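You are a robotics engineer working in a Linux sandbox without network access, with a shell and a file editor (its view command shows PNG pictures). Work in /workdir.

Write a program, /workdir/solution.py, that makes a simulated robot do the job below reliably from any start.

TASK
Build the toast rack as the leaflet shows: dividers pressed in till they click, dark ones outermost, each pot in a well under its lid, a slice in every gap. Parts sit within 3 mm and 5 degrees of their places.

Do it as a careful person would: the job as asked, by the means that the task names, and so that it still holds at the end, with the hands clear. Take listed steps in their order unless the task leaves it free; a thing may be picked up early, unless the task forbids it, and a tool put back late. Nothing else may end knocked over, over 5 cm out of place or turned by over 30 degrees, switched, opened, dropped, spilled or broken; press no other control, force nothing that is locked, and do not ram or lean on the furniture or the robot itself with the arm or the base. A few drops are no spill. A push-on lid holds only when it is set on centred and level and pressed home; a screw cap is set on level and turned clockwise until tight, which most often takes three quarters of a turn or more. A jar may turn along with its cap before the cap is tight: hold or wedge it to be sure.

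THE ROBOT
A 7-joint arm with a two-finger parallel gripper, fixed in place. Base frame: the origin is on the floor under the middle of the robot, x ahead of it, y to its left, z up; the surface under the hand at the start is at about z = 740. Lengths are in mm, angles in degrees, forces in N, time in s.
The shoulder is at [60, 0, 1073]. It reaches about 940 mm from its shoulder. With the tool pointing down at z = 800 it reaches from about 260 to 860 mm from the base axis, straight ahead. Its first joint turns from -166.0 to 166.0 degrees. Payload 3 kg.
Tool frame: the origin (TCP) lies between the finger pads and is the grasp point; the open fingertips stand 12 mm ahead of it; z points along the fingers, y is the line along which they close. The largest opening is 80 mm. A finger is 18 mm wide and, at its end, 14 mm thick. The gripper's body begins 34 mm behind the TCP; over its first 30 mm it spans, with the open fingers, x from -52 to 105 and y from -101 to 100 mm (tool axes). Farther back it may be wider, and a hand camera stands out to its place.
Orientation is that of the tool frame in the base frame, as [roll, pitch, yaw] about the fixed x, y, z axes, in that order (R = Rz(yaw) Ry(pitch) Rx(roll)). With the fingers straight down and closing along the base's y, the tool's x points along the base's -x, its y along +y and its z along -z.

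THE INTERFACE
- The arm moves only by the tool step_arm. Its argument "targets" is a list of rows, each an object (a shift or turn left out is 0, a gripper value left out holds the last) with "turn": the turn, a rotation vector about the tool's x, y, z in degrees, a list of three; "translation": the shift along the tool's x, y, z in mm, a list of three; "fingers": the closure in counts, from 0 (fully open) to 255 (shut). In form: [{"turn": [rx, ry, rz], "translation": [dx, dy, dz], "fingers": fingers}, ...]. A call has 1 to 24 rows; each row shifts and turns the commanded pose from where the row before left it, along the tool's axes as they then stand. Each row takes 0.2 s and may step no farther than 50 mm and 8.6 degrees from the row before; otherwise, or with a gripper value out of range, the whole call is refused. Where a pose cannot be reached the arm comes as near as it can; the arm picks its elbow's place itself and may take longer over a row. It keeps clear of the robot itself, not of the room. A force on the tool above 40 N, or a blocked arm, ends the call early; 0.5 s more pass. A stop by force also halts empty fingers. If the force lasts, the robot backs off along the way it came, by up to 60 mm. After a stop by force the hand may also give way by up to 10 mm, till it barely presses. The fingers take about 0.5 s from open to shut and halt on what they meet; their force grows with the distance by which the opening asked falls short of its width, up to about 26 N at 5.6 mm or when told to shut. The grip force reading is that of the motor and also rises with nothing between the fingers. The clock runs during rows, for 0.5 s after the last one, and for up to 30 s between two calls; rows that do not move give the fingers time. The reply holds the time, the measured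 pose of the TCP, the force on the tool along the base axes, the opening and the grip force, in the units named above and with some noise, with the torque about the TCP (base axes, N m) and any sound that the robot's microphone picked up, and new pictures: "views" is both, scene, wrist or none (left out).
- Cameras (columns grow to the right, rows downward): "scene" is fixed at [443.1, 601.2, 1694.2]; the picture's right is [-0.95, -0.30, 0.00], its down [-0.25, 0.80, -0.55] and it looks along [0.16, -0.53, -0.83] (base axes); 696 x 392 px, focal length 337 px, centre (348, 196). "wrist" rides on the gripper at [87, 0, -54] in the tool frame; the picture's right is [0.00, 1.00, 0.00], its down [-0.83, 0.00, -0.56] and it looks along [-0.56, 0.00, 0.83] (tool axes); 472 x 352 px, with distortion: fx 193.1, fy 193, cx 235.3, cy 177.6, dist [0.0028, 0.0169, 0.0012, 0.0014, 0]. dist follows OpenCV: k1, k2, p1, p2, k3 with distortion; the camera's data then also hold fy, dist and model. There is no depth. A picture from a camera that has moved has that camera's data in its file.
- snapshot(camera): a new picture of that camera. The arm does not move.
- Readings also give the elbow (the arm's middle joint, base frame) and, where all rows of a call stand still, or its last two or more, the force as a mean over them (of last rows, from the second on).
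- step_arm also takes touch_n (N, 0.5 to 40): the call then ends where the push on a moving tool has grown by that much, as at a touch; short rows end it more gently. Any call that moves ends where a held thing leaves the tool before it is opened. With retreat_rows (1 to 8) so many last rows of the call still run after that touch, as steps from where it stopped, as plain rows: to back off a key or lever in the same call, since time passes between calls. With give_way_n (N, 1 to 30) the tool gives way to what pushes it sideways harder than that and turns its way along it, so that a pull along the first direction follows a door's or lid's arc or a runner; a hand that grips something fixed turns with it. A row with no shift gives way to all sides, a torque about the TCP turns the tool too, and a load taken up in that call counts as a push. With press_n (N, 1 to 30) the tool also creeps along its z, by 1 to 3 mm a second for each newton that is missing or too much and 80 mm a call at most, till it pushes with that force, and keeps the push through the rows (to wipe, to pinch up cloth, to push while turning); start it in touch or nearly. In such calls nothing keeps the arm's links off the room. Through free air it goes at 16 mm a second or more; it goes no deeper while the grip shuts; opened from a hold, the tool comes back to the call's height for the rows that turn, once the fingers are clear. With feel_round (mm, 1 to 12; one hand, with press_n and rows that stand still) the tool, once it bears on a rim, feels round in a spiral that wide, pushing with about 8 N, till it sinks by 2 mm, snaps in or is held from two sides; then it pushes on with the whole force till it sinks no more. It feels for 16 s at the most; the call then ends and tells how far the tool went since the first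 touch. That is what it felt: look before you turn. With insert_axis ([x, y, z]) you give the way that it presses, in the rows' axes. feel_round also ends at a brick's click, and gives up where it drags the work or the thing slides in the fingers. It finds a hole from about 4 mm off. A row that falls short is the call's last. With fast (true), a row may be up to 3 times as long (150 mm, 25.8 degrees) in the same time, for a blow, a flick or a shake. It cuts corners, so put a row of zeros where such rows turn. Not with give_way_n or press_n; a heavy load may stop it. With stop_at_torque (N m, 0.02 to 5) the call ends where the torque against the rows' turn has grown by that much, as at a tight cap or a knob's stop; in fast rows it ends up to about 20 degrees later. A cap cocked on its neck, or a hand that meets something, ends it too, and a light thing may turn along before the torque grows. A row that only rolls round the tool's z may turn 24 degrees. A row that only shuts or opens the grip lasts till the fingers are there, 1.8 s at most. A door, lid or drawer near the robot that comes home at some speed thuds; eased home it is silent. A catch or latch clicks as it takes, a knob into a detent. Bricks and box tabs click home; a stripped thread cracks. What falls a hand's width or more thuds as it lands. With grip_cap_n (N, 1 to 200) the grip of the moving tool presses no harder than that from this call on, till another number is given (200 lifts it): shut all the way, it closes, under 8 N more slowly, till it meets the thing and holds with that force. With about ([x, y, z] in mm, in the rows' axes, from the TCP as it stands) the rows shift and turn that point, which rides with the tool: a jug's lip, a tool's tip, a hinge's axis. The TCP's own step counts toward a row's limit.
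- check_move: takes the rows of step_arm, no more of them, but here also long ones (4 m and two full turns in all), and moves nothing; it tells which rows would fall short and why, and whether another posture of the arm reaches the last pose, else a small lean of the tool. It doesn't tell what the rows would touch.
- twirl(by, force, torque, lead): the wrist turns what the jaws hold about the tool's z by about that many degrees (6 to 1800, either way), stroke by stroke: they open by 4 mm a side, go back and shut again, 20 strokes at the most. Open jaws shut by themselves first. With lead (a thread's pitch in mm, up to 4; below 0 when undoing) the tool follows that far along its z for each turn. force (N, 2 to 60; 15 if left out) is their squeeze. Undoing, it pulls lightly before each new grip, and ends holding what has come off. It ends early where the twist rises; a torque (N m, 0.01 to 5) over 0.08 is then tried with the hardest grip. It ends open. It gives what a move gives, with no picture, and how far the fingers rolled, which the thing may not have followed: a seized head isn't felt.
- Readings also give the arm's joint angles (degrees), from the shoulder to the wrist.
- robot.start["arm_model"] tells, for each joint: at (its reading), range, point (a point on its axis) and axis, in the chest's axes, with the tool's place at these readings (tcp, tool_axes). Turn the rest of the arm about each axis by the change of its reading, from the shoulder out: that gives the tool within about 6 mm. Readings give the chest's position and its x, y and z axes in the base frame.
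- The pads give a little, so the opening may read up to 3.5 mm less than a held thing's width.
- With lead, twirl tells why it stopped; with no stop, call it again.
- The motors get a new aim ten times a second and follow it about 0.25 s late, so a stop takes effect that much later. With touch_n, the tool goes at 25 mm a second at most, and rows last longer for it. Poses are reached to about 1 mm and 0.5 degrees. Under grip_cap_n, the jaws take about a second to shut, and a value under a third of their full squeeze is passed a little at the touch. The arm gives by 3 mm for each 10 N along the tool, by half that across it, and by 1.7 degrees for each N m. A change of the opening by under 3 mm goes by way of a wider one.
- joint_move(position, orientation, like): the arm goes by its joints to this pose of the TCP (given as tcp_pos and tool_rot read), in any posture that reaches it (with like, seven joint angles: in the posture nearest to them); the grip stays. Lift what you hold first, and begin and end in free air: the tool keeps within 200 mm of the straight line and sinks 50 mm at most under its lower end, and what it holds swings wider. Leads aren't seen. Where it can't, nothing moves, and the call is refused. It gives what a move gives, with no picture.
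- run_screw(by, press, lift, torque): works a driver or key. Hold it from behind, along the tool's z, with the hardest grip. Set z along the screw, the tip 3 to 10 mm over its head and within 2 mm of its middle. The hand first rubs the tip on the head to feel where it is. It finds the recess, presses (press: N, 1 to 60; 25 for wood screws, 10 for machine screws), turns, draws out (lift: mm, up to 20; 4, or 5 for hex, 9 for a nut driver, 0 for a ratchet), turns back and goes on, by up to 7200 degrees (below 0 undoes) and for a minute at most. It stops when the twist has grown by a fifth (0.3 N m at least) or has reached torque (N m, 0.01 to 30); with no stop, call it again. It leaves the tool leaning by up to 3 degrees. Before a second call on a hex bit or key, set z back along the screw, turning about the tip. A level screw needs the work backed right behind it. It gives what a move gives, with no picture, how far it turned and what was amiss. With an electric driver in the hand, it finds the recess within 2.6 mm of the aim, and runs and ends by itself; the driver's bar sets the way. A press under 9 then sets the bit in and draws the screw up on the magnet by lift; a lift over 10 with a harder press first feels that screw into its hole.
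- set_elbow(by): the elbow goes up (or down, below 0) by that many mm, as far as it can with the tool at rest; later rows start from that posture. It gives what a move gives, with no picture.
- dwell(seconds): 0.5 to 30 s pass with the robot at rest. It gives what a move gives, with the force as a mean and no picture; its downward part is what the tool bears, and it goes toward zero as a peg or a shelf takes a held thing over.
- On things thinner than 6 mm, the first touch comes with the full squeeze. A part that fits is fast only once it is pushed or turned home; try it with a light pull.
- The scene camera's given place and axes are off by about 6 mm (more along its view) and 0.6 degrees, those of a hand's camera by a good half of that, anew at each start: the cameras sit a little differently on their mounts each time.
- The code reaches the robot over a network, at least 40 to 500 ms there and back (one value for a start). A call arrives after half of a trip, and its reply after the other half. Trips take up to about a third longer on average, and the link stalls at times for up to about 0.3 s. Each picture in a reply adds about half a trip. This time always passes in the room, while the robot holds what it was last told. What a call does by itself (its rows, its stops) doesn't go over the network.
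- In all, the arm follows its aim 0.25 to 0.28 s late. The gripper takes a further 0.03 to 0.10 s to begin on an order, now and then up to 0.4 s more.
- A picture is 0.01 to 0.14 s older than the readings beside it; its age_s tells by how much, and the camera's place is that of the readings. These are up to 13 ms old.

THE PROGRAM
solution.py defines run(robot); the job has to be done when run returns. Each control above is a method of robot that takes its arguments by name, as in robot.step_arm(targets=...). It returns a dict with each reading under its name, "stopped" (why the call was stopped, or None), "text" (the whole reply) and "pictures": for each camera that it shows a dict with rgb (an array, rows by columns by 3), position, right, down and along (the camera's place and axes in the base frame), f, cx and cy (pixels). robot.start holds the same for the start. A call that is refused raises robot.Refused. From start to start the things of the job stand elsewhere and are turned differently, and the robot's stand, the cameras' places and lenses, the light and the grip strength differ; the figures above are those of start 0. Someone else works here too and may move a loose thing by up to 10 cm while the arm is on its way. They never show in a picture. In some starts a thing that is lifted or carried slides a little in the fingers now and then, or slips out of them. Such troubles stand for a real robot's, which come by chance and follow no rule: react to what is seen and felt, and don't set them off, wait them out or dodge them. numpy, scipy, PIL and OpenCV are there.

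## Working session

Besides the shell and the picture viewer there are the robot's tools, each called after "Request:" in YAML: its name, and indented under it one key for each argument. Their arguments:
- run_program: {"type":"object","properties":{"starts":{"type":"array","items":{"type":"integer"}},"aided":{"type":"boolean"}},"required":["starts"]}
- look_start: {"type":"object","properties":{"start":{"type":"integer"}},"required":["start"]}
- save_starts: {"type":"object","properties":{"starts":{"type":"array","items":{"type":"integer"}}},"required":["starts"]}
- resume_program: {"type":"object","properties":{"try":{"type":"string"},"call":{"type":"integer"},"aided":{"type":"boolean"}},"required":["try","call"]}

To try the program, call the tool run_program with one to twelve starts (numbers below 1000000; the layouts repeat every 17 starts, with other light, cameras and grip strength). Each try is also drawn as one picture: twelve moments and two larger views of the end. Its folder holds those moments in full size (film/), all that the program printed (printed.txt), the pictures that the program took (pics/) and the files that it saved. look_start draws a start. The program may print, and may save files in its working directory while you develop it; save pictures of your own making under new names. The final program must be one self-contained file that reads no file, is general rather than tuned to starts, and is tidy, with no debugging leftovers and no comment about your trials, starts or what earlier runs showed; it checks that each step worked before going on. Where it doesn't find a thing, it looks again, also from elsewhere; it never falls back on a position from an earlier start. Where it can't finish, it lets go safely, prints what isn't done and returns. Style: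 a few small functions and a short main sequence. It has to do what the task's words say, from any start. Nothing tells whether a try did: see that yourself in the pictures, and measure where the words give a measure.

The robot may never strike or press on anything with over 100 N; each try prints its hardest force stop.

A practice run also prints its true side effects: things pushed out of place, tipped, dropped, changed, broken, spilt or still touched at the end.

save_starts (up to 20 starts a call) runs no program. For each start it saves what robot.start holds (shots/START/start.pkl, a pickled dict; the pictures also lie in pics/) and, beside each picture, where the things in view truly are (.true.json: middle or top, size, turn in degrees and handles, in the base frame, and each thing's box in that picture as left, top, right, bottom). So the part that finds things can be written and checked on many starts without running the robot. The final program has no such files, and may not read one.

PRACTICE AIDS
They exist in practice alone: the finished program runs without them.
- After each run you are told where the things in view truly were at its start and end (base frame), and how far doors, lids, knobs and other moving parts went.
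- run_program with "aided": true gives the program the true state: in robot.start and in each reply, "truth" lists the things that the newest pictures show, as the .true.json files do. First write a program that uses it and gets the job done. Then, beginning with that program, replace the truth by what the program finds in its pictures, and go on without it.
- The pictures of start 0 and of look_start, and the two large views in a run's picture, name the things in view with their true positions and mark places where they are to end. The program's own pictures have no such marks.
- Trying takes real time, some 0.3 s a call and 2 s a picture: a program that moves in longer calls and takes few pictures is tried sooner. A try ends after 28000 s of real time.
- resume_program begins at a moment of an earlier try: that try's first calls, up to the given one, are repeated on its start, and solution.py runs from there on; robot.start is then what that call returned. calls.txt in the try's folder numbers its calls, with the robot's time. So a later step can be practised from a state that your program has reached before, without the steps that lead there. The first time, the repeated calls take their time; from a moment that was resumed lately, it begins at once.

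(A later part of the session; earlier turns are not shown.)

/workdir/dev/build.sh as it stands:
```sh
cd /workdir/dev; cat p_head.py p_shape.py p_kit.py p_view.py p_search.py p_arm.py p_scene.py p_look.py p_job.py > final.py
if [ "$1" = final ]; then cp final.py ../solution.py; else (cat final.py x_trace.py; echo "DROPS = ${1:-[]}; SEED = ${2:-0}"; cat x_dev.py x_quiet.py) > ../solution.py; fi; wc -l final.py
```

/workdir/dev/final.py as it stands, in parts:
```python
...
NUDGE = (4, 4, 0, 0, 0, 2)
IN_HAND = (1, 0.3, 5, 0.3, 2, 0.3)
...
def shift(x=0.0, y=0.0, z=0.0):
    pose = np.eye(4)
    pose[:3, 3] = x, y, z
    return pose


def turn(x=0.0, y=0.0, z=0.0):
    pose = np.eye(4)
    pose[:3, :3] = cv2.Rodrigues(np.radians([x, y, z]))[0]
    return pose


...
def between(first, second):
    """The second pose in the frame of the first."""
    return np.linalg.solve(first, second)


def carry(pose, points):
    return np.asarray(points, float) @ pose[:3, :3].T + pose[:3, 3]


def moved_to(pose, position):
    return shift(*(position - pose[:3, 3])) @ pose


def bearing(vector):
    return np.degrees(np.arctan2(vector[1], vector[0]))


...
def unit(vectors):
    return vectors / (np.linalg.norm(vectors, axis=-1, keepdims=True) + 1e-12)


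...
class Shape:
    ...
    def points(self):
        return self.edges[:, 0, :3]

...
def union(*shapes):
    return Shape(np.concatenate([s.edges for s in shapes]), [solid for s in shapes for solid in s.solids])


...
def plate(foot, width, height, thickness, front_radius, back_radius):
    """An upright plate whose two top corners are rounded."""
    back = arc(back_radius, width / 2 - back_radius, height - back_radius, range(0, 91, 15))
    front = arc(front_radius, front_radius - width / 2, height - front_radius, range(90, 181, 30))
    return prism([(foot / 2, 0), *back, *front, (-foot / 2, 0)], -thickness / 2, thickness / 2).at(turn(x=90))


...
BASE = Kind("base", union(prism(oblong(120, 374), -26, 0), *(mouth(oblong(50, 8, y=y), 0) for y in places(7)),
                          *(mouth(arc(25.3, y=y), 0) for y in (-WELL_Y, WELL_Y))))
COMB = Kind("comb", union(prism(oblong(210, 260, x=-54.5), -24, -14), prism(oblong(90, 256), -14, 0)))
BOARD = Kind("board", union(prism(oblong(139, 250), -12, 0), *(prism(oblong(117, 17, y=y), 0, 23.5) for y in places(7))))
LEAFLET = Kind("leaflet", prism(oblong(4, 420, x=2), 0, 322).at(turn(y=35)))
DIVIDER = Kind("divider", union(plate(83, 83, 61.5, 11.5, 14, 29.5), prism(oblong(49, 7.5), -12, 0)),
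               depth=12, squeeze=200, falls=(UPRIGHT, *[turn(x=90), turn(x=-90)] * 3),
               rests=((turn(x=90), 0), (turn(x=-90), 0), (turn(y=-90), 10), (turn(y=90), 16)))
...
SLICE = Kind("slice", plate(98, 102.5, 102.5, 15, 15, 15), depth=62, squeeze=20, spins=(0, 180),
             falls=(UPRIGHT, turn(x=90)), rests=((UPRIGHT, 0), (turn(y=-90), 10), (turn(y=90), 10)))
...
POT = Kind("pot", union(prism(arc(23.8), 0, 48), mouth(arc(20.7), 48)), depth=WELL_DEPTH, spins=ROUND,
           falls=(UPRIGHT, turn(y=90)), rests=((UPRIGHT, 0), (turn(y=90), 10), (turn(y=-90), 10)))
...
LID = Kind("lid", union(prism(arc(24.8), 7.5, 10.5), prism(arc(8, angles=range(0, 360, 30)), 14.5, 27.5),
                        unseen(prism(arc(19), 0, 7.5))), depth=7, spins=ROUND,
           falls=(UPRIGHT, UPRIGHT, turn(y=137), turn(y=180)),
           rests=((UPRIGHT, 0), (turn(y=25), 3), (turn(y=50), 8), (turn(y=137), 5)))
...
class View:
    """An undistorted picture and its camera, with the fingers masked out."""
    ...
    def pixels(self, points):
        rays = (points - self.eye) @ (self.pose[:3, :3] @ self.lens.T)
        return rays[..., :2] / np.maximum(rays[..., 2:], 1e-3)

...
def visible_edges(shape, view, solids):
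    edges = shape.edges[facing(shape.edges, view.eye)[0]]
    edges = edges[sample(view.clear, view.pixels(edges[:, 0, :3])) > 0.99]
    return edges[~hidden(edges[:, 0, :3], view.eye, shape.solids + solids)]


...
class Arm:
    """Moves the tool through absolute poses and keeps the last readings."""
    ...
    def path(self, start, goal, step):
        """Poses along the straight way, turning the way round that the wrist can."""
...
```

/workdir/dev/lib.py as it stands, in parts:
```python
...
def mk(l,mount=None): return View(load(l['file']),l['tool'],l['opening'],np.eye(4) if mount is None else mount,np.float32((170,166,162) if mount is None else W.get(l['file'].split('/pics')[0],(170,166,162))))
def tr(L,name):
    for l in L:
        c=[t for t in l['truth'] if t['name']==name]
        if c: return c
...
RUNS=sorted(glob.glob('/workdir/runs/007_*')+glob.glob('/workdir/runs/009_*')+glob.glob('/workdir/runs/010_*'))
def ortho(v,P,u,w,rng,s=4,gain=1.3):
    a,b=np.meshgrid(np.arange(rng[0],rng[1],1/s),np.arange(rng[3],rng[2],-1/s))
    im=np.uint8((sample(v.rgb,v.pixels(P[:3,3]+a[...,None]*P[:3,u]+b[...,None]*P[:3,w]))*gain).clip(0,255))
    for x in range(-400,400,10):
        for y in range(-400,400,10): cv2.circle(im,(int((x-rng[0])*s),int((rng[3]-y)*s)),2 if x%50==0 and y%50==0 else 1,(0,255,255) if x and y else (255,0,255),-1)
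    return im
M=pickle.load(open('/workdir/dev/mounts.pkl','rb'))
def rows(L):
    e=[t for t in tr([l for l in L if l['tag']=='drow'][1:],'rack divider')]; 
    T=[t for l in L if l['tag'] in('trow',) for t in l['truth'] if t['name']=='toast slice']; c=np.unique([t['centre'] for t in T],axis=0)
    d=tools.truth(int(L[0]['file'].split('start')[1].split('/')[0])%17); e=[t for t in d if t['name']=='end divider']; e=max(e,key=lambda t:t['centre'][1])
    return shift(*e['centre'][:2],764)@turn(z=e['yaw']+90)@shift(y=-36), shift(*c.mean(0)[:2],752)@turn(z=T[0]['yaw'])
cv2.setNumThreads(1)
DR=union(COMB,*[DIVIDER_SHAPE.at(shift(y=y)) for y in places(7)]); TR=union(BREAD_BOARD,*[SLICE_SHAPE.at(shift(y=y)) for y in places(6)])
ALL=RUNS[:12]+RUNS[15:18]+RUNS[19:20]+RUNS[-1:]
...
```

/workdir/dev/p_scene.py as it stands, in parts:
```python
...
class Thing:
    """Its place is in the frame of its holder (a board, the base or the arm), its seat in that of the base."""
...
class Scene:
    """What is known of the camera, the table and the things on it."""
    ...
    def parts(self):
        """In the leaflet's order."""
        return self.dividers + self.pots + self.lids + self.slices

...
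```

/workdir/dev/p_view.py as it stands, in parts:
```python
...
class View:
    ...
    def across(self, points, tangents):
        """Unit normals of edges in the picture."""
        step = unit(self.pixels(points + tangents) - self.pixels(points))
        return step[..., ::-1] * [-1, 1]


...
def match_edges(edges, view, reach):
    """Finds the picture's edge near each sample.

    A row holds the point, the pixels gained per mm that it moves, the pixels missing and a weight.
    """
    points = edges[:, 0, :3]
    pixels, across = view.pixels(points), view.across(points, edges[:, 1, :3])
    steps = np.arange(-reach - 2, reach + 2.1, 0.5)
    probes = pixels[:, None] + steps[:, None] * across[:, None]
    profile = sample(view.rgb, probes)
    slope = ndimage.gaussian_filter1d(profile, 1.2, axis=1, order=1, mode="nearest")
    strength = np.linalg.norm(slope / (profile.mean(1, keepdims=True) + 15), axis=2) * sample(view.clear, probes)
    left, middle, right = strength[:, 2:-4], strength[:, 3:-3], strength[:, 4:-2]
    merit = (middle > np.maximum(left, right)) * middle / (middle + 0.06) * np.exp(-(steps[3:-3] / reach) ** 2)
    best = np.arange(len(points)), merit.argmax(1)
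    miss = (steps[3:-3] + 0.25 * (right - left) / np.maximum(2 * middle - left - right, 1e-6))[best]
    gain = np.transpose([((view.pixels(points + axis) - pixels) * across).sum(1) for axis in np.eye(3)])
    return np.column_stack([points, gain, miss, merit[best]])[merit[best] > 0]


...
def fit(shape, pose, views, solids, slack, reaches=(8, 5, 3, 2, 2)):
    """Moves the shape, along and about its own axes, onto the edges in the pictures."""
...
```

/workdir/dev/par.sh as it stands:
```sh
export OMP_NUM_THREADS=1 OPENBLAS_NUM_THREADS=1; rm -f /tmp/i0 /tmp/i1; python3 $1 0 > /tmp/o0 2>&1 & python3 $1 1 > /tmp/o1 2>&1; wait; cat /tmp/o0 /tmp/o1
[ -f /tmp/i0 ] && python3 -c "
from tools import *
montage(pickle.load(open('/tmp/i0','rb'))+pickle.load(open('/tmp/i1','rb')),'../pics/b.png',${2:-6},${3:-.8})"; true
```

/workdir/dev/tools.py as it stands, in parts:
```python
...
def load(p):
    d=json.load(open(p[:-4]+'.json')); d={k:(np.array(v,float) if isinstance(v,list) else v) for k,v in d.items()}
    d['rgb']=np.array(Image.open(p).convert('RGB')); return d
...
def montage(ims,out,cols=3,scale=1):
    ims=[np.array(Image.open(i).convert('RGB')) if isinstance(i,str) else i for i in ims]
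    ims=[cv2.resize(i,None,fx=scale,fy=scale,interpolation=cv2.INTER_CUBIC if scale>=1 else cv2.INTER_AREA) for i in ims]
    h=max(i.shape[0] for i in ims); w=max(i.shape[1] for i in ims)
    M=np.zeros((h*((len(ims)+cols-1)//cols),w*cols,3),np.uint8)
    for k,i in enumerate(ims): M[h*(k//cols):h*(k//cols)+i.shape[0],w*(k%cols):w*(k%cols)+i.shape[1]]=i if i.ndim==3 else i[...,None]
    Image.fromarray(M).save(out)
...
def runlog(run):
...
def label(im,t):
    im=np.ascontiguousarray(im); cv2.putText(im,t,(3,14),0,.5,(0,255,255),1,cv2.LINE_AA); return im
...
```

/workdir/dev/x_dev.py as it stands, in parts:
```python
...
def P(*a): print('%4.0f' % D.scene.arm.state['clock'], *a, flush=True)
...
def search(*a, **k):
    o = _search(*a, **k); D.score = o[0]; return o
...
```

```bash
cd /workdir; sed 's/  */ /g; s/\[ /[/g; s/\. / /g; s/\.\]/]/g; s/ \]/]/g' runs/013_start2/out.txt | cut -c1-150
```

```text
 20 #0 find_holder white base 0.93 [582 -27 766] -170.6 4s
 50 #1 find_holder toast board 0.48 [571 -373 752] 5.0 4s
 50 #2 find_holder divider comb 0.45 [665 319 764] -0.1 3s
 81 #3 spot jam pot 0.78 err [-0.3 -0.7 0] tilt 0/0 3s
 81 #4 spot honey pot 0.91 err [-0.1 -0 -0] tilt 180/0 3s
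 81 #5 spot jam lid 0.85 err [-0.9 -0.2 -0.2] tilt 0/0 3s
 81 #6 spot honey lid 0.86 err [-1 -0.3 -0.2] tilt 0/0 3s
 81 #7 spot honey pot 0.91 err [0.1 0.1 -0] tilt 180/0 3s
 81 #8 spot honey lid 0.87 err [-0.7 0.7 -0.2] tilt 0/0 3s
 81 #9 spot jam lid 0.86 err [0.9 0.3 -0.2] tilt 0/0 3s
 81 #10 spot jam pot 0.79 err [0.2 0.1 -0] tilt 180/0 3s
 81 #11 plan light divider w 11.5 at [0 0 50] pick [664 212 814] lean 0 post [555 37 -19] place [594 -100 816] lean 0 post [458 27 20] up [0 0 1] 
 110 #12 judge light divider 0.87 moved [-0.2 -0.1 0] err [-0.7 -36.5 -0.3] tilt 0/0 
 121 #14 check_hold light divider err [-124.5 -330.5 31.6] tilt 0/0 slid [0 0 0] w 11.3 
 121 #15 judge white base 0.98 moved [0.4 0.1 0] err [-0.8 -0.4 0] tilt 0/0 
 128 #16 enter light divider True [0.1 -0.2 8.6] 
 135 #13 insert light divider True [0 0.1 0.1] clicks 1 
 138 #17 judge light divider 0.88 moved [0.1 -0 0] err [-122.2 -333 1.8] tilt 0/0 
 138 #18 judge white base 0.98 moved [-0 0 0] err [-1.1 -0.4 0] tilt 0/0 
 138 #19 plan light divider w 11.5 at [0 0 50] pick [664 248 814] lean 0 post [568 39 -22] place [589 -64 816] lean 0 post [448 26 16] up [0 0 1] 
 142 #20 judge light divider 0.90 moved [-0.2 -0.2 0] err [-0.8 -0.6 -0.3] tilt 0/0 
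 151 #22 check_hold light divider err [-1 0.1 -0.4] tilt 0/0 slid [0 0 0] w 11.4 
 151 #23 judge white base 0.87 moved [-0.1 0.1 0] err [-1.1 -0.3 0] tilt 0/0 
 156 #24 enter light divider True [0.4 -0 8.6] 
 163 #21 insert light divider True [-0.3 0.2 0] clicks 2 
 166 #25 judge light divider 0.88 moved [-0 -0.1 0] err [-0.3 -0.1 -0.3] tilt 0/0 
 166 #26 judge white base 0.98 moved [-0.1 -0 0] err [-1.2 -0.4 0] tilt 0/0 
 166 #27 plan light divider w 11.5 at [0 0 50] pick [664 320 814] lean 0 post [598 43 -28] place [583 -29 816] lean 0 post [439 26 12] up [0 0 1] 
 170 #28 judge light divider 0.98 moved [-0.3 -0 0] err [-0.9 -0.4 -0.3] tilt 0/0 
 183 #30 check_hold light divider err [-0.7 -0 -0.5] tilt 0/0 slid [0 0 0] w 11.4 
 183 #31 judge white base 0.71 moved [0 -0 0] err [-1.1 -0.4 0] tilt 0/0 
 189 #32 enter light divider True [-0.4 0.3 7.7] 
 196 #29 insert light divider True [-0.1 0.1 0.1] clicks 3 
 199 #33 judge light divider 0.88 moved [-0.6 0 0] err [-0.8 -0.5 -0.3] tilt 0/0 
 199 #34 judge white base 0.84 moved [-0.5 0 0] err [-0.7 -0.6 0] tilt 0/0 
 199 #35 plan light divider w 11.5 at [0 0 50] pick [665 392 814] lean 0 post [635 48 -33] place [577 7 816] lean 0 post [432 25 8] up [0 0 1] 
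 203 #36 judge light divider 0.98 moved [-0.4 0 0] err [-0.9 -0.4 -0.3] tilt 0/0 
 217 #38 check_hold light divider err [-0.6 -0.4 -0.5] tilt 0/0 slid [0 0 0] w 11.4 
 217 #39 judge white base 0.53 moved [-0.2 -0.3 0] err [-0.6 -0.8 0] tilt 0/0 
 222 #40 enter light divider True [0.3 0.1 7.5] 
 230 #37 insert light divider True [-0.2 0 -0.1] clicks 4 
 233 #41 judge light divider 0.82 moved [0 -0.2 0] err [-0.1 -0.5 -0.3] tilt 0/0 
 233 #42 judge white base 0.66 moved [-0.1 0 0] err [-0.6 -0.7 0] tilt 0/0 
 233 #43 plan light divider w 11.5 at [0 0 50] pick [665 428 814] lean 0 post [655 51 -35] place [571 42 816] lean 0 post [428 25 4] up [0 0 1] 
 237 #44 judge light divider 0.84 moved [-0.1 0 0] err [-0.5 -0.4 -0.3] tilt 0/0 
 250 #46 check_hold light divider err [-0.5 0.2 -0] tilt 0/0 slid [0 0 0] w 11.6 
 250 #47 judge white base 0.47 moved [-0.1 0.2 0] err [-0.6 -0.5 0] tilt 0/0 
 254 #48 enter light divider True [0.1 -0.3 7.3] 
 261 #45 insert light divider True [-0.1 -0 0.1] clicks 5 
 264 #49 judge light divider 0.89 moved [-0.3 -0.3 0] err [-0.3 0.1 -0.3] tilt 0/0 
 264 #50 judge white base 0.48 moved [-0.3 -0.2 0] err [-0.7 0.2 0] tilt 0/0 
 264 #51 plan dark divider w 11.5 at [0 0 50] pick [664 284 814] lean 0 post [582 40 -25] place [600 -135 816] lean 0 post [471 29 23] up [0 0 1] 
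 268 #52 judge dark divider 0.72 moved [-0.2 0.2 0] err [-0.9 -72.2 -0.3] tilt 0/0 
 280 #54 check_hold dark divider err [-143.9 -474.6 33.6] tilt 0/0 slid [0 0 0] w 11.4 
 280 #55 judge white base 0.47 moved [0.1 -0.3 0] err [-0.5 0 0] tilt 0/0 
 286 #56 enter dark divider True [-0.3 -0.6 6.8] 
 292 #53 insert dark divider True [-0 -0 -0.2] clicks 6 
 296 #57 judge dark divider 0.98 moved [0.3 0.2 0] err [-143 -474.5 1.8] tilt 0/0 
 296 #58 judge white base 0.47 moved [0.1 -0.1 0] err [-0.4 0 0] tilt 0/0 
 296 #59 plan dark divider w 11.5 at [0 0 50] pick [664 356 814] lean 0 post [616 45 -31] place [565 78 816] lean 0 post [426 24 1] up [0 0 1] 
 300 #60 judge dark divider 0.67 moved [-0.1 0.1 0] err [-0.6 -0.3 -0.3] tilt 0/0 
 310 #62 check_hold dark divider err [-0.8 0 -0.5] tilt 0/0 slid [0 0 0] w 11.3 
 310 #63 judge white base 0.44 moved [-0.1 0.2 0] err [-0.6 0.3 0] tilt 0/0 
 314 #64 enter dark divider True [-0.4 -0.3 7] 
 320 #61 insert dark divider True [-0.5 0 -0.1] clicks 7 
 324 #65 judge dark divider 0.87 moved [-0.8 -0 0] err [-0.9 -0.3 -0.3] tilt 0/0 
 324 #66 judge white base 0.49 moved [-0.6 -0 0] err [-1.1 0.2 0] tilt 0/0 
 337 #68 spot jam pot 0.91 err [-0.1 -0.7 0] tilt 0/0 
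 337 #69 judge jam pot 0.00 moved [0 0 0] err [-123.6 -364.7 12] tilt 0/0 
 337 #67 examine jam pot 0.91 err [-0.1 -0.7 0] tilt 0/0 [619 500 764] views [37, 38, 39] 
 337 #70 plan jam pot w 48 at [0 0 45] pick [619 500 785] lean 0 post [667 51 1] place [558 120 797] lean 0 post [430 22 71] up [0 0 1] 
 345 #71 judge jam pot 0.90 moved [-0.3 -0.6 0] err [-0.4 -1.3 0] tilt 0/0 
 356 #73 check_hold jam pot err [0.7 0.3 0.1] tilt 0/0 slid [0 0 0] w 47.0 
 356 #74 judge white base 0.68 moved [-0.6 0.1 0] err [-1.5 0.2 0] tilt 0/0 
 362 #75 enter jam pot True [0.2 -0.8 8.5] 
 365 #72 insert jam pot True [0.4 -0.4 0.4] clicks 7 
 368 #76 judge jam pot 0.98 moved [-1.5 -0.1 0] err [-1.3 -0.1 0] tilt 0/0 
 368 #77 judge white base 0.69 moved [-0.5 -0.1 0] err [-1.7 0.1 0] tilt 0/0 
 387 #79 spot honey pot 1.17 err [1.4 0.1 -0] tilt 180/0 
 387 #80 judge honey pot 0.00 moved [0 0 0] err [57.9 -430.2 12] tilt 0/0 
 387 #78 examine honey pot 1.17 err [-1.4 0.1 0] tilt 0/0 [478 236 764] views [43, 44, 45] 
 387 #81 plan honey pot w 48 at [0 0 45] pick [478 236 785] lean 0 post [401 18 -2] place [606 -178 797] lean 0 post [492 28 -48] up [0 0 1] 
 398 #82 judge honey pot 0.96 moved [0.3 0.3 -0] err [-1 0.5 0] tilt 0/0 
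 411 #84 check_hold honey pot err [-1.3 -0.1 -0.4] tilt 0/0 slid [0 0 0] w 47.7 
 411 #85 judge white base 0.75 moved [0.6 -0.4 0] err [-0.8 -0.2 0] tilt 0/0 
 418 #86 enter honey pot True [-0.3 0.6 9.4] 
 422 #83 insert honey pot True [-0.4 -0.2 0.2] clicks 7 
 424 #87 judge honey pot 0.57 moved [-0.5 -0.3 0] err [-0.9 0.6 0] tilt 0/0 
 424 #88 judge white base 0.72 moved [0.4 0.1 0] err [-0.7 0.1 0] tilt 0/0 
 440 #90 spot jam lid 1.01 err [0.2 -0.4 -0.2] tilt 0/0 2s
 440 #91 judge jam lid 0.00 moved [-0 -0 0] err [59.3 -221.7 52.8] tilt 0/0 
 440 #89 examine jam lid 1.01 err [0.2 -0.4 -0.2] tilt 0/0 [463 329 754] views [49, 50, 51] 2s
 440 #92 plan jam lid w 15.5 at [0 0 27.5] pick [463 329 768] lean 0 post [443 20 5] place [558 120 820] lean 0 post [426 25 56] up [0 0 1] 
 450 #93 judge jam lid 1.12 moved [0 -0.9 -0] err [0.2 -1.3 -0.2] tilt 0/0 
 459 #95 check_hold jam lid err [0.7 0 -0.5] tilt 0/0 slid [0 0 0] w 14.8 
 459 #96 judge white base 0.74 moved [-0.5 0.5 0] err [-1.4 0.6 0] tilt 0/0 
 464 #97 enter jam lid True [-0.1 0.2 2.9] 
 470 #94 insert jam lid True [-0.6 0.9 0.2] clicks 7 
 473 #98 judge jam lid 1.08 moved [0.4 0.4 0] err [-0.7 -0.3 -0.3] tilt 0/0 
 473 #99 judge white base 0.78 moved [-0 0.4 0] err [-1.2 0.7 0] tilt 0/0 
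 489 #101 spot honey lid 0.96 err [-0.9 -0 -0.2] tilt 0/0 2s
 489 #102 judge honey lid 0.00 moved [0 0 0] err [-37.4 -453.7 42.8] tilt 0/0 
 489 #100 examine honey lid 0.96 err [-0.9 -0 -0.2] tilt 0/0 [568 275 764] views [55, 56, 57] 2s
 489 #103 plan honey lid w 15.5 at [0 0 27.5] pick [568 275 778] lean 0 post [498 27 3] place [607 -178 820] lean 0 post [489 31 -33] up [0 0 1] 
 498 #104 judge honey lid 1.03 moved [-0.3 0.8 -0] err [-1.2 0.8 -0.2] tilt 0/0 
 512 #106 check_hold honey lid err [-1.2 0 -0.1] tilt 0/0 slid [0 0 0] w 14.7 
 512 #107 judge white base 0.76 moved [0.3 -0.4 0] err [-0.9 0.1 0] tilt 0/0 
 518 #108 enter honey lid True [0.7 -0.4 2.7] 
 525 #105 insert honey lid True [-0.3 -0.5 0.7] clicks 7 
 528 #109 judge honey lid 0.66 moved [-1 -0.4 0] err [-1.3 -0.2 -0.3] tilt 0/0 
 528 #110 judge white base 0.79 moved [0.2 -0.6 0] err [-0.8 -0.3 0] tilt 0/0 
 528 #111 plan toast slice w 15.5 at [0 0 95] pick [563 -283 847] lean 0 post [489 34 34] place [567 60 861] lean 0 post [423 30 3] up [0 0 1] 
 533 #112 judge toast slice 0.42 moved [-0.1 -0.2 0] err [-0.5 -0.3 -0.7] tilt 0/90 
 546 #114 check_hold toast slice err [-0.8 -0.3 -1.1] tilt 0/90 slid [0 0 0] w 15.6 
 546 #115 judge white base 0.45 moved [-0.3 0.1 0] err [-1.2 0.1 0] tilt 0/0 
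 552 #116 enter toast slice True [0.8 0.9 56.7] 
 557 #113 insert toast slice True [0.2 0.1 0] clicks 7 
 560 #117 judge toast slice 0.55 moved [0.3 -0.1 0] err [-0.6 -0.3 -0.8] tilt 0/90 
 560 #118 judge white base 0.15 moved [0.2 0.2 0] err [-0.9 0.3 0] tilt 0/0 
 560 #119 plan toast slice w 15.5 at [0 0 95] pick [566 -319 847] lean 0 post [510 36 37] place [573 24 861] lean 0 post [426 30 7] up [0 0 1] 
 564 #120 judge toast slice 0.38 moved [-0.2 0.6 0] err [-1.5 0.8 -0.7] tilt 0/90 
 577 #122 check_hold toast slice err [-1.6 -0.6 0.3] tilt 2/90 slid [-4.1 0.4 -1.5] w 15.6 
 577 #123 judge white base 0.46 moved [-0.2 -0 0] err [-1.2 0.2 0] tilt 0/0 
 586 #124 enter toast slice True [0.8 1.3 57.2] 
 591 #121 insert toast slice True [0.5 0.2 2.9] clicks 7 
 594 #125 judge toast slice 0.70 moved [-0.7 -0.1 0] err [1.6 0.8 -0.8] tilt 0/90 
 594 #126 judge white base 0.25 moved [0.2 0 0] err [-0.9 0.2 0] tilt 0/0 
 594 #127 plan toast slice w 15.5 at [0 0 95] pick [569 -355 847] lean 0 post [533 38 40] place [579 -11 861] lean 0 post [431 31 11] up [0 0 1] 
 598 #128 judge toast slice 0.56 moved [-0.1 0.4 0] err [-1.3 -0.4 -0.7] tilt 0/90 
 609 #130 check_hold toast slice err [-1.7 0 -1.5] tilt 0/90 slid [0 0 0] w 15.6 
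 609 #131 judge white base 0.51 moved [0.2 -0.1 0] err [-0.8 0 0] tilt 0/0 
 614 #132 enter toast slice True [-0.6 -0.9 57.3] 
 619 #129 insert toast slice True [0 -0.8 0.4] clicks 7 
 622 #133 judge toast slice 0.51 moved [0.6 -0.4 0] err [-1.3 -0.4 -0.8] tilt 0/90 
 622 #134 judge white base 0.23 moved [-0.3 0.1 0] err [-1.2 0.2 0] tilt 0/0 
 622 #135 plan toast slice w 15.5 at [0 0 95] pick [572 -391 847] lean 0 post [557 41 42] place [585 -47 861] lean 0 post [439 31 14] up [0 0 1] 
 626 #136 judge toast slice 0.55 moved [0.6 0.1 0] err [-0.4 -0.5 -0.7] tilt 0/90 
 640 #138 check_hold toast slice err [0.7 -0.2 -1.6] tilt 0/90 slid [0 0 0] w 15.4 
 640 #139 judge white base 0.44 moved [0 -0 0] err [-1 0.2 0] tilt 0/0 
 646 #140 enter toast slice True [-0.6 1.5 59.3] 
 651 #137 insert toast slice True [-0.3 0.3 -0.2] clicks 7 
 654 #141 judge toast slice 0.47 moved [0.1 -0.3 0] err [-0.9 0.1 -0.8] tilt 0/90 
 654 #142 judge white base 0.24 moved [-0 0 0] err [-1 0.2 0] tilt 0/0 
 654 #143 plan toast slice w 15.5 at [0 0 95] pick [575 -427 847] lean 0 post [581 44 45] place [591 -82 861] lean 0 post [449 32 18] up [0 0 1] 
 658 #144 judge toast slice 0.74 moved [0.4 0.6 0] err [-0.4 0.1 -0.7] tilt 0/90 
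 671 #146 check_hold toast slice err [0.6 0.4 -1.6] tilt 0/90 slid [0 0 0] w 15.8 
 671 #147 judge white base 0.42 moved [0.2 -0.1 0] err [-0.8 0.1 0] tilt 0/0 
 675 #148 enter toast slice True [-0.4 -1.3 57.8] 
 680 #145 insert toast slice True [-0.3 -0.9 0.1] clicks 7 
 684 #149 judge toast slice 0.53 moved [0.4 1.1 0] err [-0.9 -0 -0.8] tilt 0/90 
 684 #150 judge white base 0.19 moved [0.2 -0.1 0] err [-0.7 0 0] tilt 0/0 
 684 #151 plan toast slice w 15.5 at [0 0 95] pick [578 -462 847] lean 0 post [607 47 47] place [597 -118 861] lean 0 post [462 33 22] up [0 0 1] 
 687 #152 judge toast slice 0.69 moved [0.1 0.3 0] err [-0.6 -0.1 -0.7] tilt 0/90 
 700 #154 check_hold toast slice err [0.8 -0.6 -1.3] tilt 0/90 slid [0 0 0] w 15.5 
 700 #155 judge white base 0.34 moved [0.1 0 0] err [-0.7 0.1 0] tilt 0/0 
 704 #156 enter toast slice True [0.3 -0.5 58.2] 
 710 #153 insert toast slice True [0 -1.2 0.3] clicks 7 
 713 #157 judge toast slice 0.63 moved [-0.2 0.9 0] err [-1.5 0.3 -0.8] tilt 0/90 
 713 #158 judge white base 0.20 moved [-0.1 -0 0] err [-0.8 0.1 0] tilt 0/0 
The toast rack is built.
```

```bash
cd /workdir; grep -h -E "! held" runs/00[2-9]_*/out.txt runs/010_*/out.txt runs/00[2-9]_*/printed.txt 2>/dev/null | sed 's/  */ /g' | cut -c1-100 | head -40
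cat > dev/ev.py <<'E'
import sys,glob,pickle,re,os,numpy as np
def tidy(s): return re.sub(r'\.(?=[ \]])','',re.sub(r'  +',' ',s)).replace('[ ','[').replace(' ]',']').rstrip()
def final(d):
    L=pickle.load(open(d+'/log.pkl','rb')); 
    if not any(l['truth'] for l in L): return ''
    seen={}
    for l in L:
        b=[t for t in l['truth'] if t['name']=='marble base']
        if not b: continue
        b=b[0]; P={t['name']:np.array(t['centre']) for t in l['truth']}; a=np.radians(b['yaw']); u=np.array([np.cos(a),np.sin(a),0]); v=np.array([-u[1],u[0],0])
        for t in l['truth']:
            c=np.subtract(t['centre'],b['centre']); x,y=c@v,c@u
            if abs(x)>30 or abs(y)>170 or t is b: continue
            n=t['name']; y0=(np.floor(y/36)+.5)*36 if 'toast' in n else round(y/36)*36 if 'div' in n else 151*np.sign(y); z0=818 if 'toast' in n else 791 if 'div' in n else 807 if 'lid' in n else 776
            if abs(t['centre'][2]-z0)<14: seen[n,y0]=(x,y-y0,t['centre'][2]-z0,abs(t['tilt']-90*('toast' in n)),abs((t['yaw']-b['yaw']+45)%90-45)*('pot' not in n))
    o=''
    for k in('div','pot$','lid','toast'):
        E=np.array([e for (n,_),e in seen.items() if re.search(k,n)])
        o+=f" {k[:3]} {len(E)}"+(f" {np.linalg.norm(E[:,:3],axis=1).max():.1f}mm {E[:,3:].max():.0f}d" if len(E) else '')
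    if len(E): o+=' x'+str(E[:,0].round(1))+' y'+str(E[:,1].round(1))
    return tidy(o)
for d in sorted(x for a in sys.argv[1].split(',') for x in glob.glob(f'/workdir/runs/{a}*')):
    T=open(d+'/out.txt').read().splitlines(); print('==',os.path.basename(d),T[-1][:60],final(d))
    for l in T[:-1]:
        m=re.search(r'#\d+ (\w+) (\w+) (\w+) (\S+)',l); show=True
        if m:
            f,v=m[1],m[4]
            if f=='judge': show=False if v=='0.00' or m[3]=='base' else float(v)<.22 and ' err' in l and max(abs(float(x)) for x in re.search(r'err \[(.*?)\]',l)[1].split())<15
            if f=='spot': show=False
            if f=='examine': show=float(v)<.78 or not re.search(r'tilt 0(/0)? ',l) or m[3] in('divider','slice') or v=='1.00'
            if f=='find_holder': show=float(v)<.33 or int(l.split()[0])>100
            if f=='plan': show=l.count('lean 0 ')<2 or 'up [0. 0. 1.]' not in l.replace('-0.','0.').replace('  ',' ').replace('[ ','[')
            if f=='check_hold': show='slid [0. 0. 0.]' not in l
            if f in('enter','insert'): show=v!='True'
        if show and len(sys.argv)<3 or not m: print('  ',tidy(l)[:170])
E
python3 dev/ev.py 013
```

```text
 ! held 403.7 [ -9396.6 1804.5 -60960.8] [-8590.0, 3389.0, -60003.0] 45.0 102 0.1
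 ! held 324.4 [ 93.4 156.8 -155. ] [772.0, -277.0, 764.0] -30.0 90 0.0
 ! held 399.3 [-0.4 0.3 -3.9] [262.0, -570.0, 823.0] 108.0 0 15.0
 ! held 199.2 [ -35.2 59.9 -146.8] [607.0, 402.0, 767.0] 0.0 97 0.0
 ! held 261.1 [143.3 257.5 -25.8] [668.0, 356.0, 789.0] -90.0 0 0.0
 ! held 282.3 [ 3.6 -0.4 0.2] [571.0, 77.0, 815.0] -81.0 1 11.3
 ! held 626.8 [ 0.1 0.5 -2.2] [569.0, 61.0, 893.0] 9.0 90 15.8
 ! held 125.8 [ 8.5 66.5 -132.4] [762.0, 176.0, 782.0] -90.0 65 0.0
 ! held 155.6 [ -0.6 -71.8 -24.3] [553.0, -184.0, 791.0] -179.0 0 0.0
 ! held 180.3 [ 2.4 3.4 -3.2] [766.0, 252.0, 789.0] -90.0 21 0.0
 ! held 206.6 [2.9 1.1 0.6] [662.0, -186.0, 812.0] -179.0 2 10.9
 ! held 275.8 [ 2.3 -214.6 -23.1] [481.0, -185.0, 791.0] -179.0 0 0.0
 ! held 339.5 [ -23.1 115.9 -151.6] [518.0, 15.0, 764.0] 38.0 90 0.0
 ! held 124.5 [ -15.1 -89.3 -125.1] [590.0, -76.0, 791.0] -95.0 0 0.1
 ! held 266.5 [ -25.6 85.1 -151.8] [505.0, 417.0, 764.0] 76.0 0 11.7
 ! held 369.8 [-200.1 -69.2 -129.1] [406.0, 175.0, 755.0] -56.0 135 0.1
 ! held 330.0 [ -7. 33.7 -45.8] [823.0, 110.0, 764.0] 155.0 90 0.0
 ! held 620.4 [ 1.6 -0.1 0.9] [303.0, -485.0, 897.0] -26.0 90 15.4
 ! held 447.0 [-0.6 0.1 -7.1] [594.0, -176.0, 828.0] 154.0 0 14.4
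 ! held 98.3 [ 10.3 57.1 -39.1] [724.0, 33.0, 766.0] 90.0 116 0.0
 ! held 302.0 [-56.6 75.4 -31. ] [675.0, 78.0, 774.0] 158.0 0 0.2
 ! held 122.0 [ -0.6 8.2 -52.3] [593.0, -33.0, 781.0] -95.0 68 0.2
 ! held 79.0 [-152. 335.2 -28.1] [765.0, 198.0, 789.0] -90.0 0 11.7
 ! held 307.9 [-256. 399.8 -25.6] [765.0, 306.0, 789.0] -90.0 0 11.9
== 013_start2 The toast rack is built.  div 5 1.2mm 1d pot 2 2.4mm 0d lid 2 1.6mm 0d toa 6 3.8mm 1d x[-0.9 -3.7 0.8 0.1 0.8 1] y[-0.3 0.8 -0.1 0.2 -1.2 -0.7]
    577 #122 check_hold toast slice err [-1.6 -0.6 0.3] tilt 2/90 slid [-4.1 0.4 -1.5] w 15.6
```

```bash
cd /workdir/dev; cat > lib2.py <<'E'
import tools, pickle, glob, time, os, sys
from tools import runlog, load, montage, label
for f in ('p_head','p_shape','p_kit','p_view','p_search','p_arm','p_scene','p_look','p_job'):
    exec(compile(open(f'/workdir/dev/{f}.py').read(),f+'.py','exec'))
cv2.setNumThreads(1); np.set_printoptions(suppress=True,linewidth=200)
def draw(v,shapes,solids=[],s=2,crop=None):
    im=cv2.resize(np.uint8((v.rgb*(0.6+0.4*v.clear[...,None])*1.2).clip(0,255)),None,fx=s,fy=s,interpolation=cv2.INTER_CUBIC)
    for sh,c in zip(shapes,[(0,255,255),(255,0,255),(0,255,0),(255,255,0),(80,80,255)]*9):
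        for p in v.pixels(visible_edges(sh,v,solids)[:,0,:3]): cv2.circle(im,tuple(np.int32(((p+.5)*s-.5)*16)),12,c,-1,cv2.LINE_AA,4)
    if crop:
        c=(v.pixels(shapes[0].points.mean(0))+.5)*s; im=cv2.getRectSubPix(im,(crop,crop) if np.isscalar(crop) else crop,(float(round(c[0])),float(round(c[1]))))
    return im
def tilt(P): return np.degrees(np.arccos(np.clip(P[2,2],-1,1)))
class Run:
    def __init__(s,name):
        s.d=name if name[0]=='/' else sorted(glob.glob(f'/workdir/runs/{name}*'))[0]; s.name=os.path.basename(s.d); s.L=runlog(s.d); s.E=pickle.load(open(s.d+'/ev.pkl','rb'))
    def view(s,n,sc):
        l=s.L[n]; v=View(load(l['file']),l['tool'],l['opening'],sc.mount,sc.white); v.n=n; return v
    def at(s,n):
        e=s.E[n]; sc=Scene.__new__(Scene); a=sc.arm=Arm.__new__(Arm); vars(a).update(e['arm'])
        for k in('mount','white','table','heading'): setattr(sc,k,e[k])
        K={k.name:k for k in(BASE,COMB,BOARD,LEAFLET,DIVIDER,SLICE,POT,LID)}
        T=[Thing(K[t['kind']],t['colour'],t['place'],None,t['seat']) for t in e['things']]; sc.base,sc.leaflet,sc.comb,sc.board=T[:4]
        for t,x in zip(T,e['things']): t.holder=x['holder'] and getattr(sc,x['holder'])
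        sc.dividers,sc.pots,sc.lids,sc.slices=T[4:11],T[11:13],T[13:15],T[15:]
        p=getattr(sc,e['part']) if isinstance(e['part'],str) else sc.parts[e['part']]
        return sc,p,[s.view(i,sc) for i in e['views']]
    def true(s,p,V,c=None):
        name={'divider': 'end divider' if p.colour == 'dark' else 'rack divider', 'slice': 'toast slice', 'pot': p.colour + ' pot', 'lid': p.colour + ' pot lid', 'base': 'marble base'}[p.kind.name]
        T=[t for v in V for t in s.L[v.n]['truth'] if t['name']==name]
        return min(T,key=lambda t:np.linalg.norm(t['centre']-(p.middle if c is None else c))) if T else None
def runs(*a): return [d for x in a for d in sorted(glob.glob(f'/workdir/runs/{x}*'))]
E
python3 - <<'E'
from lib2 import *
R=Run('013'); ims=[]
for n in (114,122,130,138,117,125,133,141):
    sc,p,V=R.at(n); ims.append(label(draw(V[0],[p.kind.shape.at(p.pose)],[],3,(220,800)),str(n)))
montage(ims,'../pics/b.png',8,1)
E
```

```text
(no output)
```

View /workdir/pics/b.png

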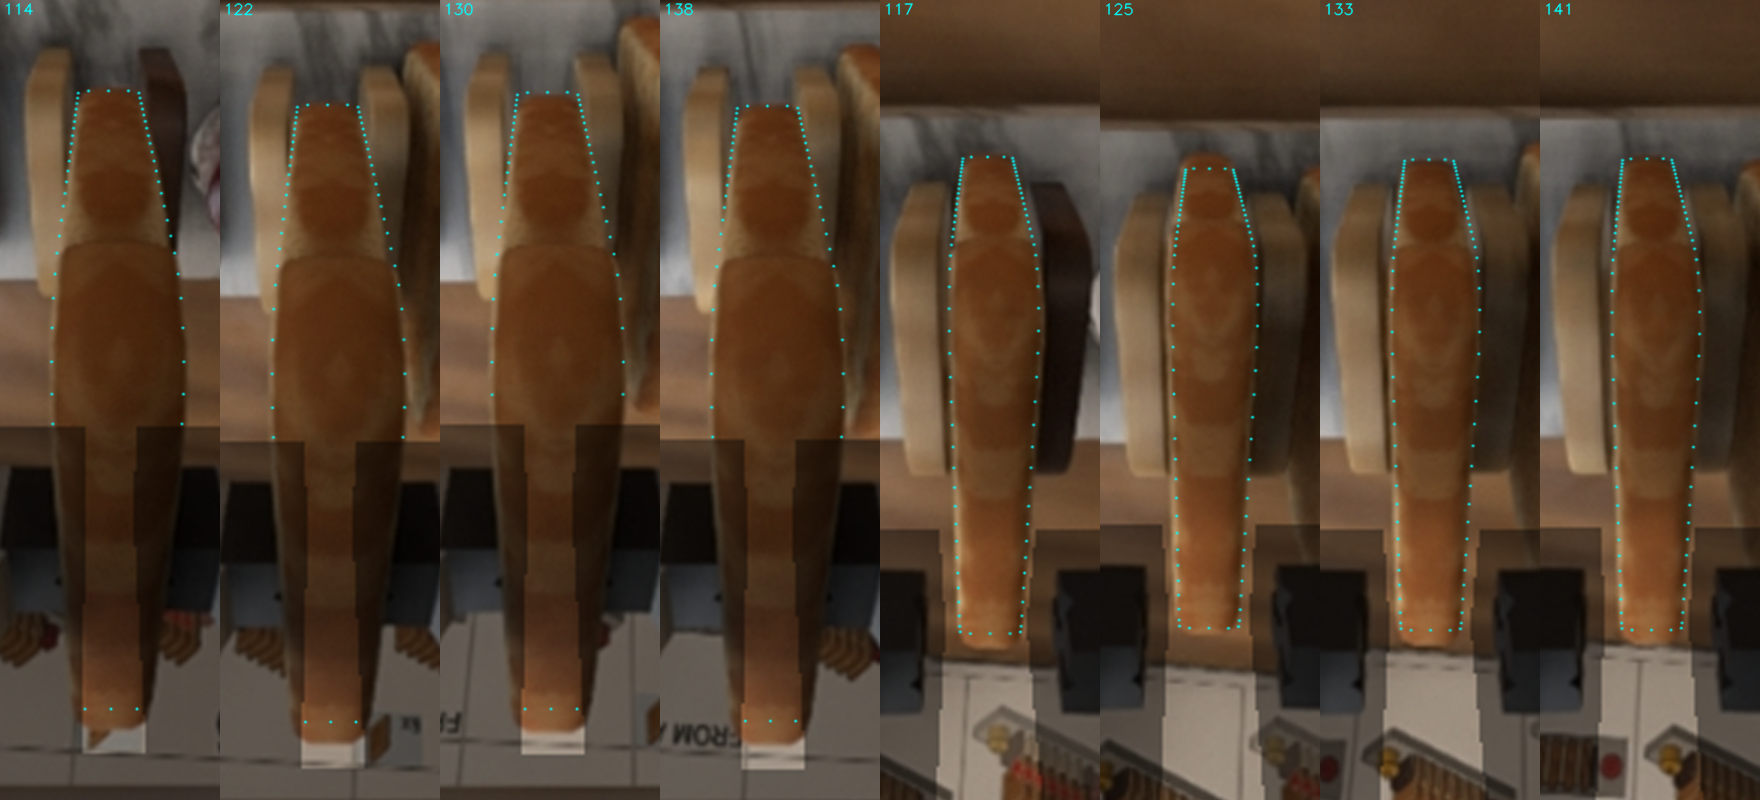

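```bash
cd /workdir/dev; python3 - <<'E'
s=open('lib.py').read()
s=s.replace("DR=union(COMB,","DIVIDER_SHAPE,SLICE_SHAPE,POT_SHAPE,LID_SHAPE,BREAD_BOARD=DIVIDER.shape,SLICE.shape,POT.shape,LID.shape,BOARD.shape\nDR=union(COMB.shape,")
open('lib.py','w').write(s)
E
python3 - <<'E'
from lib import *
C=[]
for r in RUNS:
    L=runlog(r); Q,m=M[r]; d,t=rows(L)
    for l in L:
        for T in l['truth']:
            if T['name']=='toast slice' and T['tilt']==90:
                P=shift(*T['centre'])@shift(z=-52)@turn(z=T['yaw']); e=carry(np.linalg.inv(P),l['position'])-[0,0,50]; sg=np.sign(e[1])
                if any(x['name']=='toast slice' and 20<sg*carry(np.linalg.inv(P),x['centre'])[1]<120 for x in l['truth']): continue
                ray=unit(l['tool'][:3,:3].T@(np.array(T['centre'])-l['position']))
                if ray@[-.4,0,.91]>.75: C.append((abs(e[1])/np.linalg.norm(e)**2,r,l,m,P@shift(y=7.5*sg)))
C.sort(key=lambda c:-c[0]); ims=[]; seen=set()
for s,r,l,m,P in C:
    if r in seen: continue
    seen.add(r); ims.append(ortho(mk(l,m),P,0,2,(-65,65,-5,120),4))
    if len(ims)==6: break
montage(ims,'../pics/b.png',3,1)
E
```

```text
(no output)
```

View /workdir/pics/b.png

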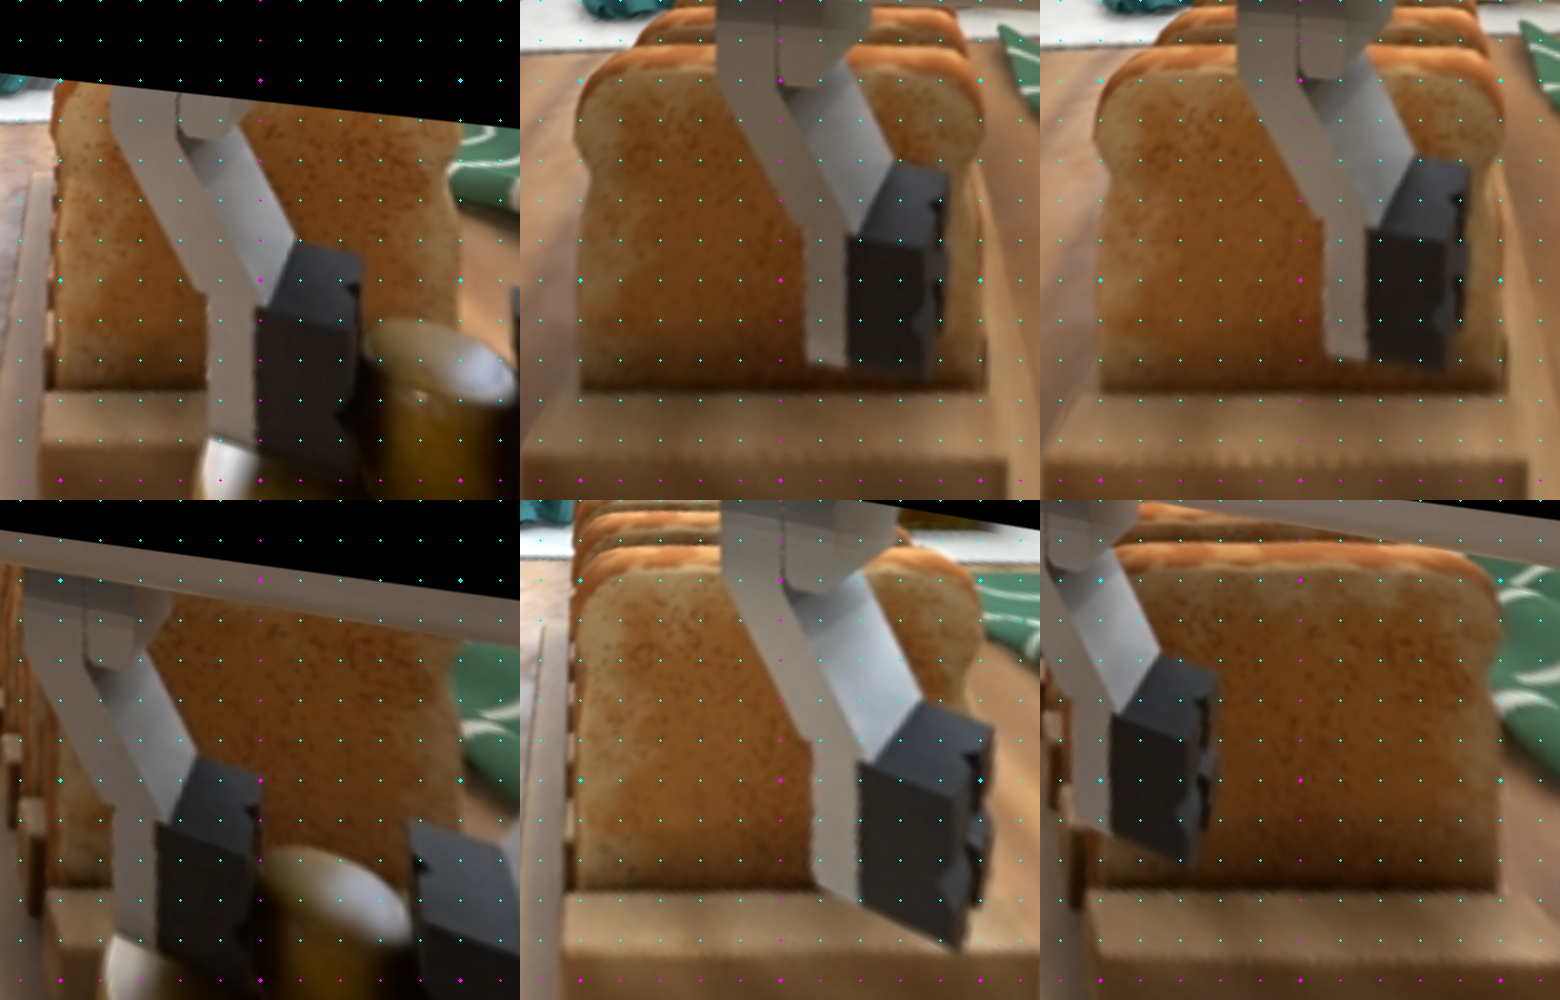

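```bash
cd /workdir/dev; python3 - <<'E'
s=open('p_view.py').read()
s=s.replace('''    return np.column_stack([points, gain, miss, merit[best]])[merit[best] > 0]''','''    parallels = ((across @ across.T) ** 8).sum(1) + 2
    return np.column_stack([points, gain, miss, merit[best] * (0.4 * len(points) / parallels) ** BAL])[merit[best] > 0]''')
s=s.replace('the pixels missing and a weight.\n','the pixels missing and a weight,\n    which is higher for edges that run in a rare direction.\n')
open('p_view.py','w').write(s)
E
cat > t5.py <<'E'
from lib import *
import lib,sys
np.set_printoptions(suppress=True,linewidth=200)
kind=('slice','divider')[int(sys.argv[1])]; C={'hover':[],'held':[],'placed':[]}; rng=np.random.default_rng(1)
for r in RUNS:
    L=runlog(r); Q,m=M[r]; d,t=rows(L); b=tr(L,'marble base')[0]; off=(Q[:3,3]-b['centre'])*[1,1,0]
    for l in L:
        if not l['tag'].startswith(kind) or l['tag'].split(':')[0][-1] not in '1346' or l['tag'].split(':')[1] not in C: continue
        ph=l['tag'].split(':')[1]; T=[x for x in l['truth'] if kind in x['name']]
        if not T: continue
        T=min(T,key=lambda x:np.linalg.norm((x['centre']-l['tool'][:3,3])[:2]))
        if np.linalg.norm((T['centre']-l['tool'][:3,3])[:2])>6 or T['tilt'] not in(0,1,89,90,91) or l['opening']<5: continue
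        P=shift(*T['centre']+off)@turn(z=bearing(-l['tool'][:3,0]))@shift(z=-52 if kind=='slice' else -25)
        if ph=='held':
            H=l['tool']@l['held']; P=moved_to(H,P[:3,3]); P=P@shift(y=between(P,H)[1,3])
        so={'hover':(BOARD.shape.at(t) if kind=='slice' else COMB.shape.at(d)).solids,'held':[],'placed':BASE.shape.at(Q).solids}[ph]
        C[ph].append((mk(l,m),P,l['tool'],so,rng.choice([-3,0,0,3]),rng.choice([0,0,5])))
for a in ([(98,102.5,102.5,15,15,15),(99,103.5,104.5,15,17,17),(98.5,104,105,14.5,16,16),(98,104,105.5,15,20,20)] if kind=='slice' else [None]):
  S=plate(*a) if a else DIVIDER.shape
  for lib.BAL in(0,1,1.5):
    o=''
    for ph,c in C.items():
        E=[]
        for v,P,tool,so,dx,dz in c:
            if ph=='held':
                h=between(tool,P@shift(dx,0,dz)); E.append(between(P,fit(S.at(h),tool,[v],[],IN_HAND,(8,6,4,3,2,2))@h)[[0,2],3])
            else: E.append(between(P,fit(S,P@shift(dx),[v],so,NUDGE,(5,3,2,2)))[[0,1],3])
        o+=f' {ph} {np.median(E,0).round(1)} {np.percentile(np.abs(E),90,axis=0).round(1)} {np.abs(E).max(0).round(1)}'
    print(a,lib.BAL,len(E),o)
E
bash par.sh t5.py | sed 's/  */ /g'
```

```text
(98, 102.5, 102.5, 15, 15, 15) 0 49 hover [-0. 0.1] [3.3 0.8] [5. 1.7] held [1.3 1.6] [4.1 3.5] [4.8 5.6] placed [-0. 0.1] [2.3 0.7] [4.1 1.3]
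(98, 102.5, 102.5, 15, 15, 15) 1 49 hover [-0.3 0.2] [5.1 0.7] [5.8 1.7] held [-0.7 2.8] [2.4 4.3] [ 3.8 10. ] placed [-0.5 0.1] [3.8 0.7] [5. 1.5]
(98, 102.5, 102.5, 15, 15, 15) 1.5 49 hover [-0.3 0.2] [5.3 0.8] [6.2 1.7] held [-0.8 2.8] [2.4 4.3] [ 3.9 10.1] placed [-0.5 0.1] [4.5 0.7] [5.2 1.5]
(99, 103.5, 104.5, 15, 17, 17) 0 49 hover [0.5 0.1] [3.9 0.6] [4.6 1.3] held [1.1 0.6] [4.2 2.8] [5.4 6.4] placed [0.4 0.2] [2.9 0.5] [4.8 1.2]
(99, 103.5, 104.5, 15, 17, 17) 1 49 hover [0.4 0. ] [4.4 0.7] [4.8 1.3] held [0.2 0.8] [1.7 4.6] [3.1 9.1] placed [0.1 0.2] [3.9 0.5] [4.7 1.1]
(99, 103.5, 104.5, 15, 17, 17) 1.5 49 hover [0.3 0. ] [4.7 0.7] [4.9 1.3] held [0.1 0.9] [1.7 4.7] [3. 9.1] placed [0.1 0.2] [4. 0.5] [4.7 1.1]
(98.5, 104, 105, 14.5, 16, 16) 0 49 hover [-0.3 0.2] [4.4 0.7] [5.1 1.7] held [ 0.8 -0.1] [2.1 4.8] [3.3 6.2] placed [-0.2 0.2] [2.1 0.8] [3.7 1.3]
(98.5, 104, 105, 14.5, 16, 16) 1 49 hover [0.2 0.2] [4.5 0.7] [5. 1.7] held [0. 0.2] [1.9 5.6] [4.4 8.4] placed [-0.3 0.2] [3.1 0.8] [4.8 1.3]
(98.5, 104, 105, 14.5, 16, 16) 1.5 49 hover [0.3 0.2] [4.5 0.7] [5. 1.7] held [-0.1 0.1] [2. 5.8] [4.5 8.3] placed [-0.3 0.2] [3.5 0.8] [4.8 1.3]
(98, 104, 105.5, 15, 20, 20) 0 49 hover [0.3 0. ] [4. 0.6] [4.7 1.2] held [0.7 0.5] [3.8 4.4] [5.8 6.4] placed [0. 0.2] [2.9 0.6] [4.4 1.1]
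(98, 104, 105.5, 15, 20, 20) 1 49 hover [0.2 0. ] [4.5 0.8] [5. 1.2] held [-0.3 0.8] [2.3 5.4] [4. 8.9] placed [-0.4 0.2] [4. 0.6] [4.8 1. ]
(98, 104, 105.5, 15, 20, 20) 1.5 49 hover [-0.1 0.1] [4.6 0.8] [5.1 1.3] held [-0.3 0.9] [2.5 5.4] [4.1 8.9] placed [-0.4 0.2] [4.1 0.6] [4.9 1. ]
None 0 88 hover [-0.2 -0.2] [2.4 0.7] [3.6 1.1] held [0.6 0.4] [1.8 4.3] [2.9 7.7] placed [0.3 0.1] [1.5 0.6] [3.4 1.1]
None 1 88 hover [ 0. -0.2] [3.2 0.7] [4.5 1. ] held [0.4 0.5] [2.3 5.5] [4.1 8.8] placed [0.2 0.1] [3.1 0.6] [4.9 1. ]
None 1.5 88 hover [ 0.1 -0.1] [3.2 0.7] [4.6 1. ] held [0.3 0.8] [2.4 5.5] [4. 8.5] placed [0.2 0. ] [3.3 0.7] [5.2 1. ]
```

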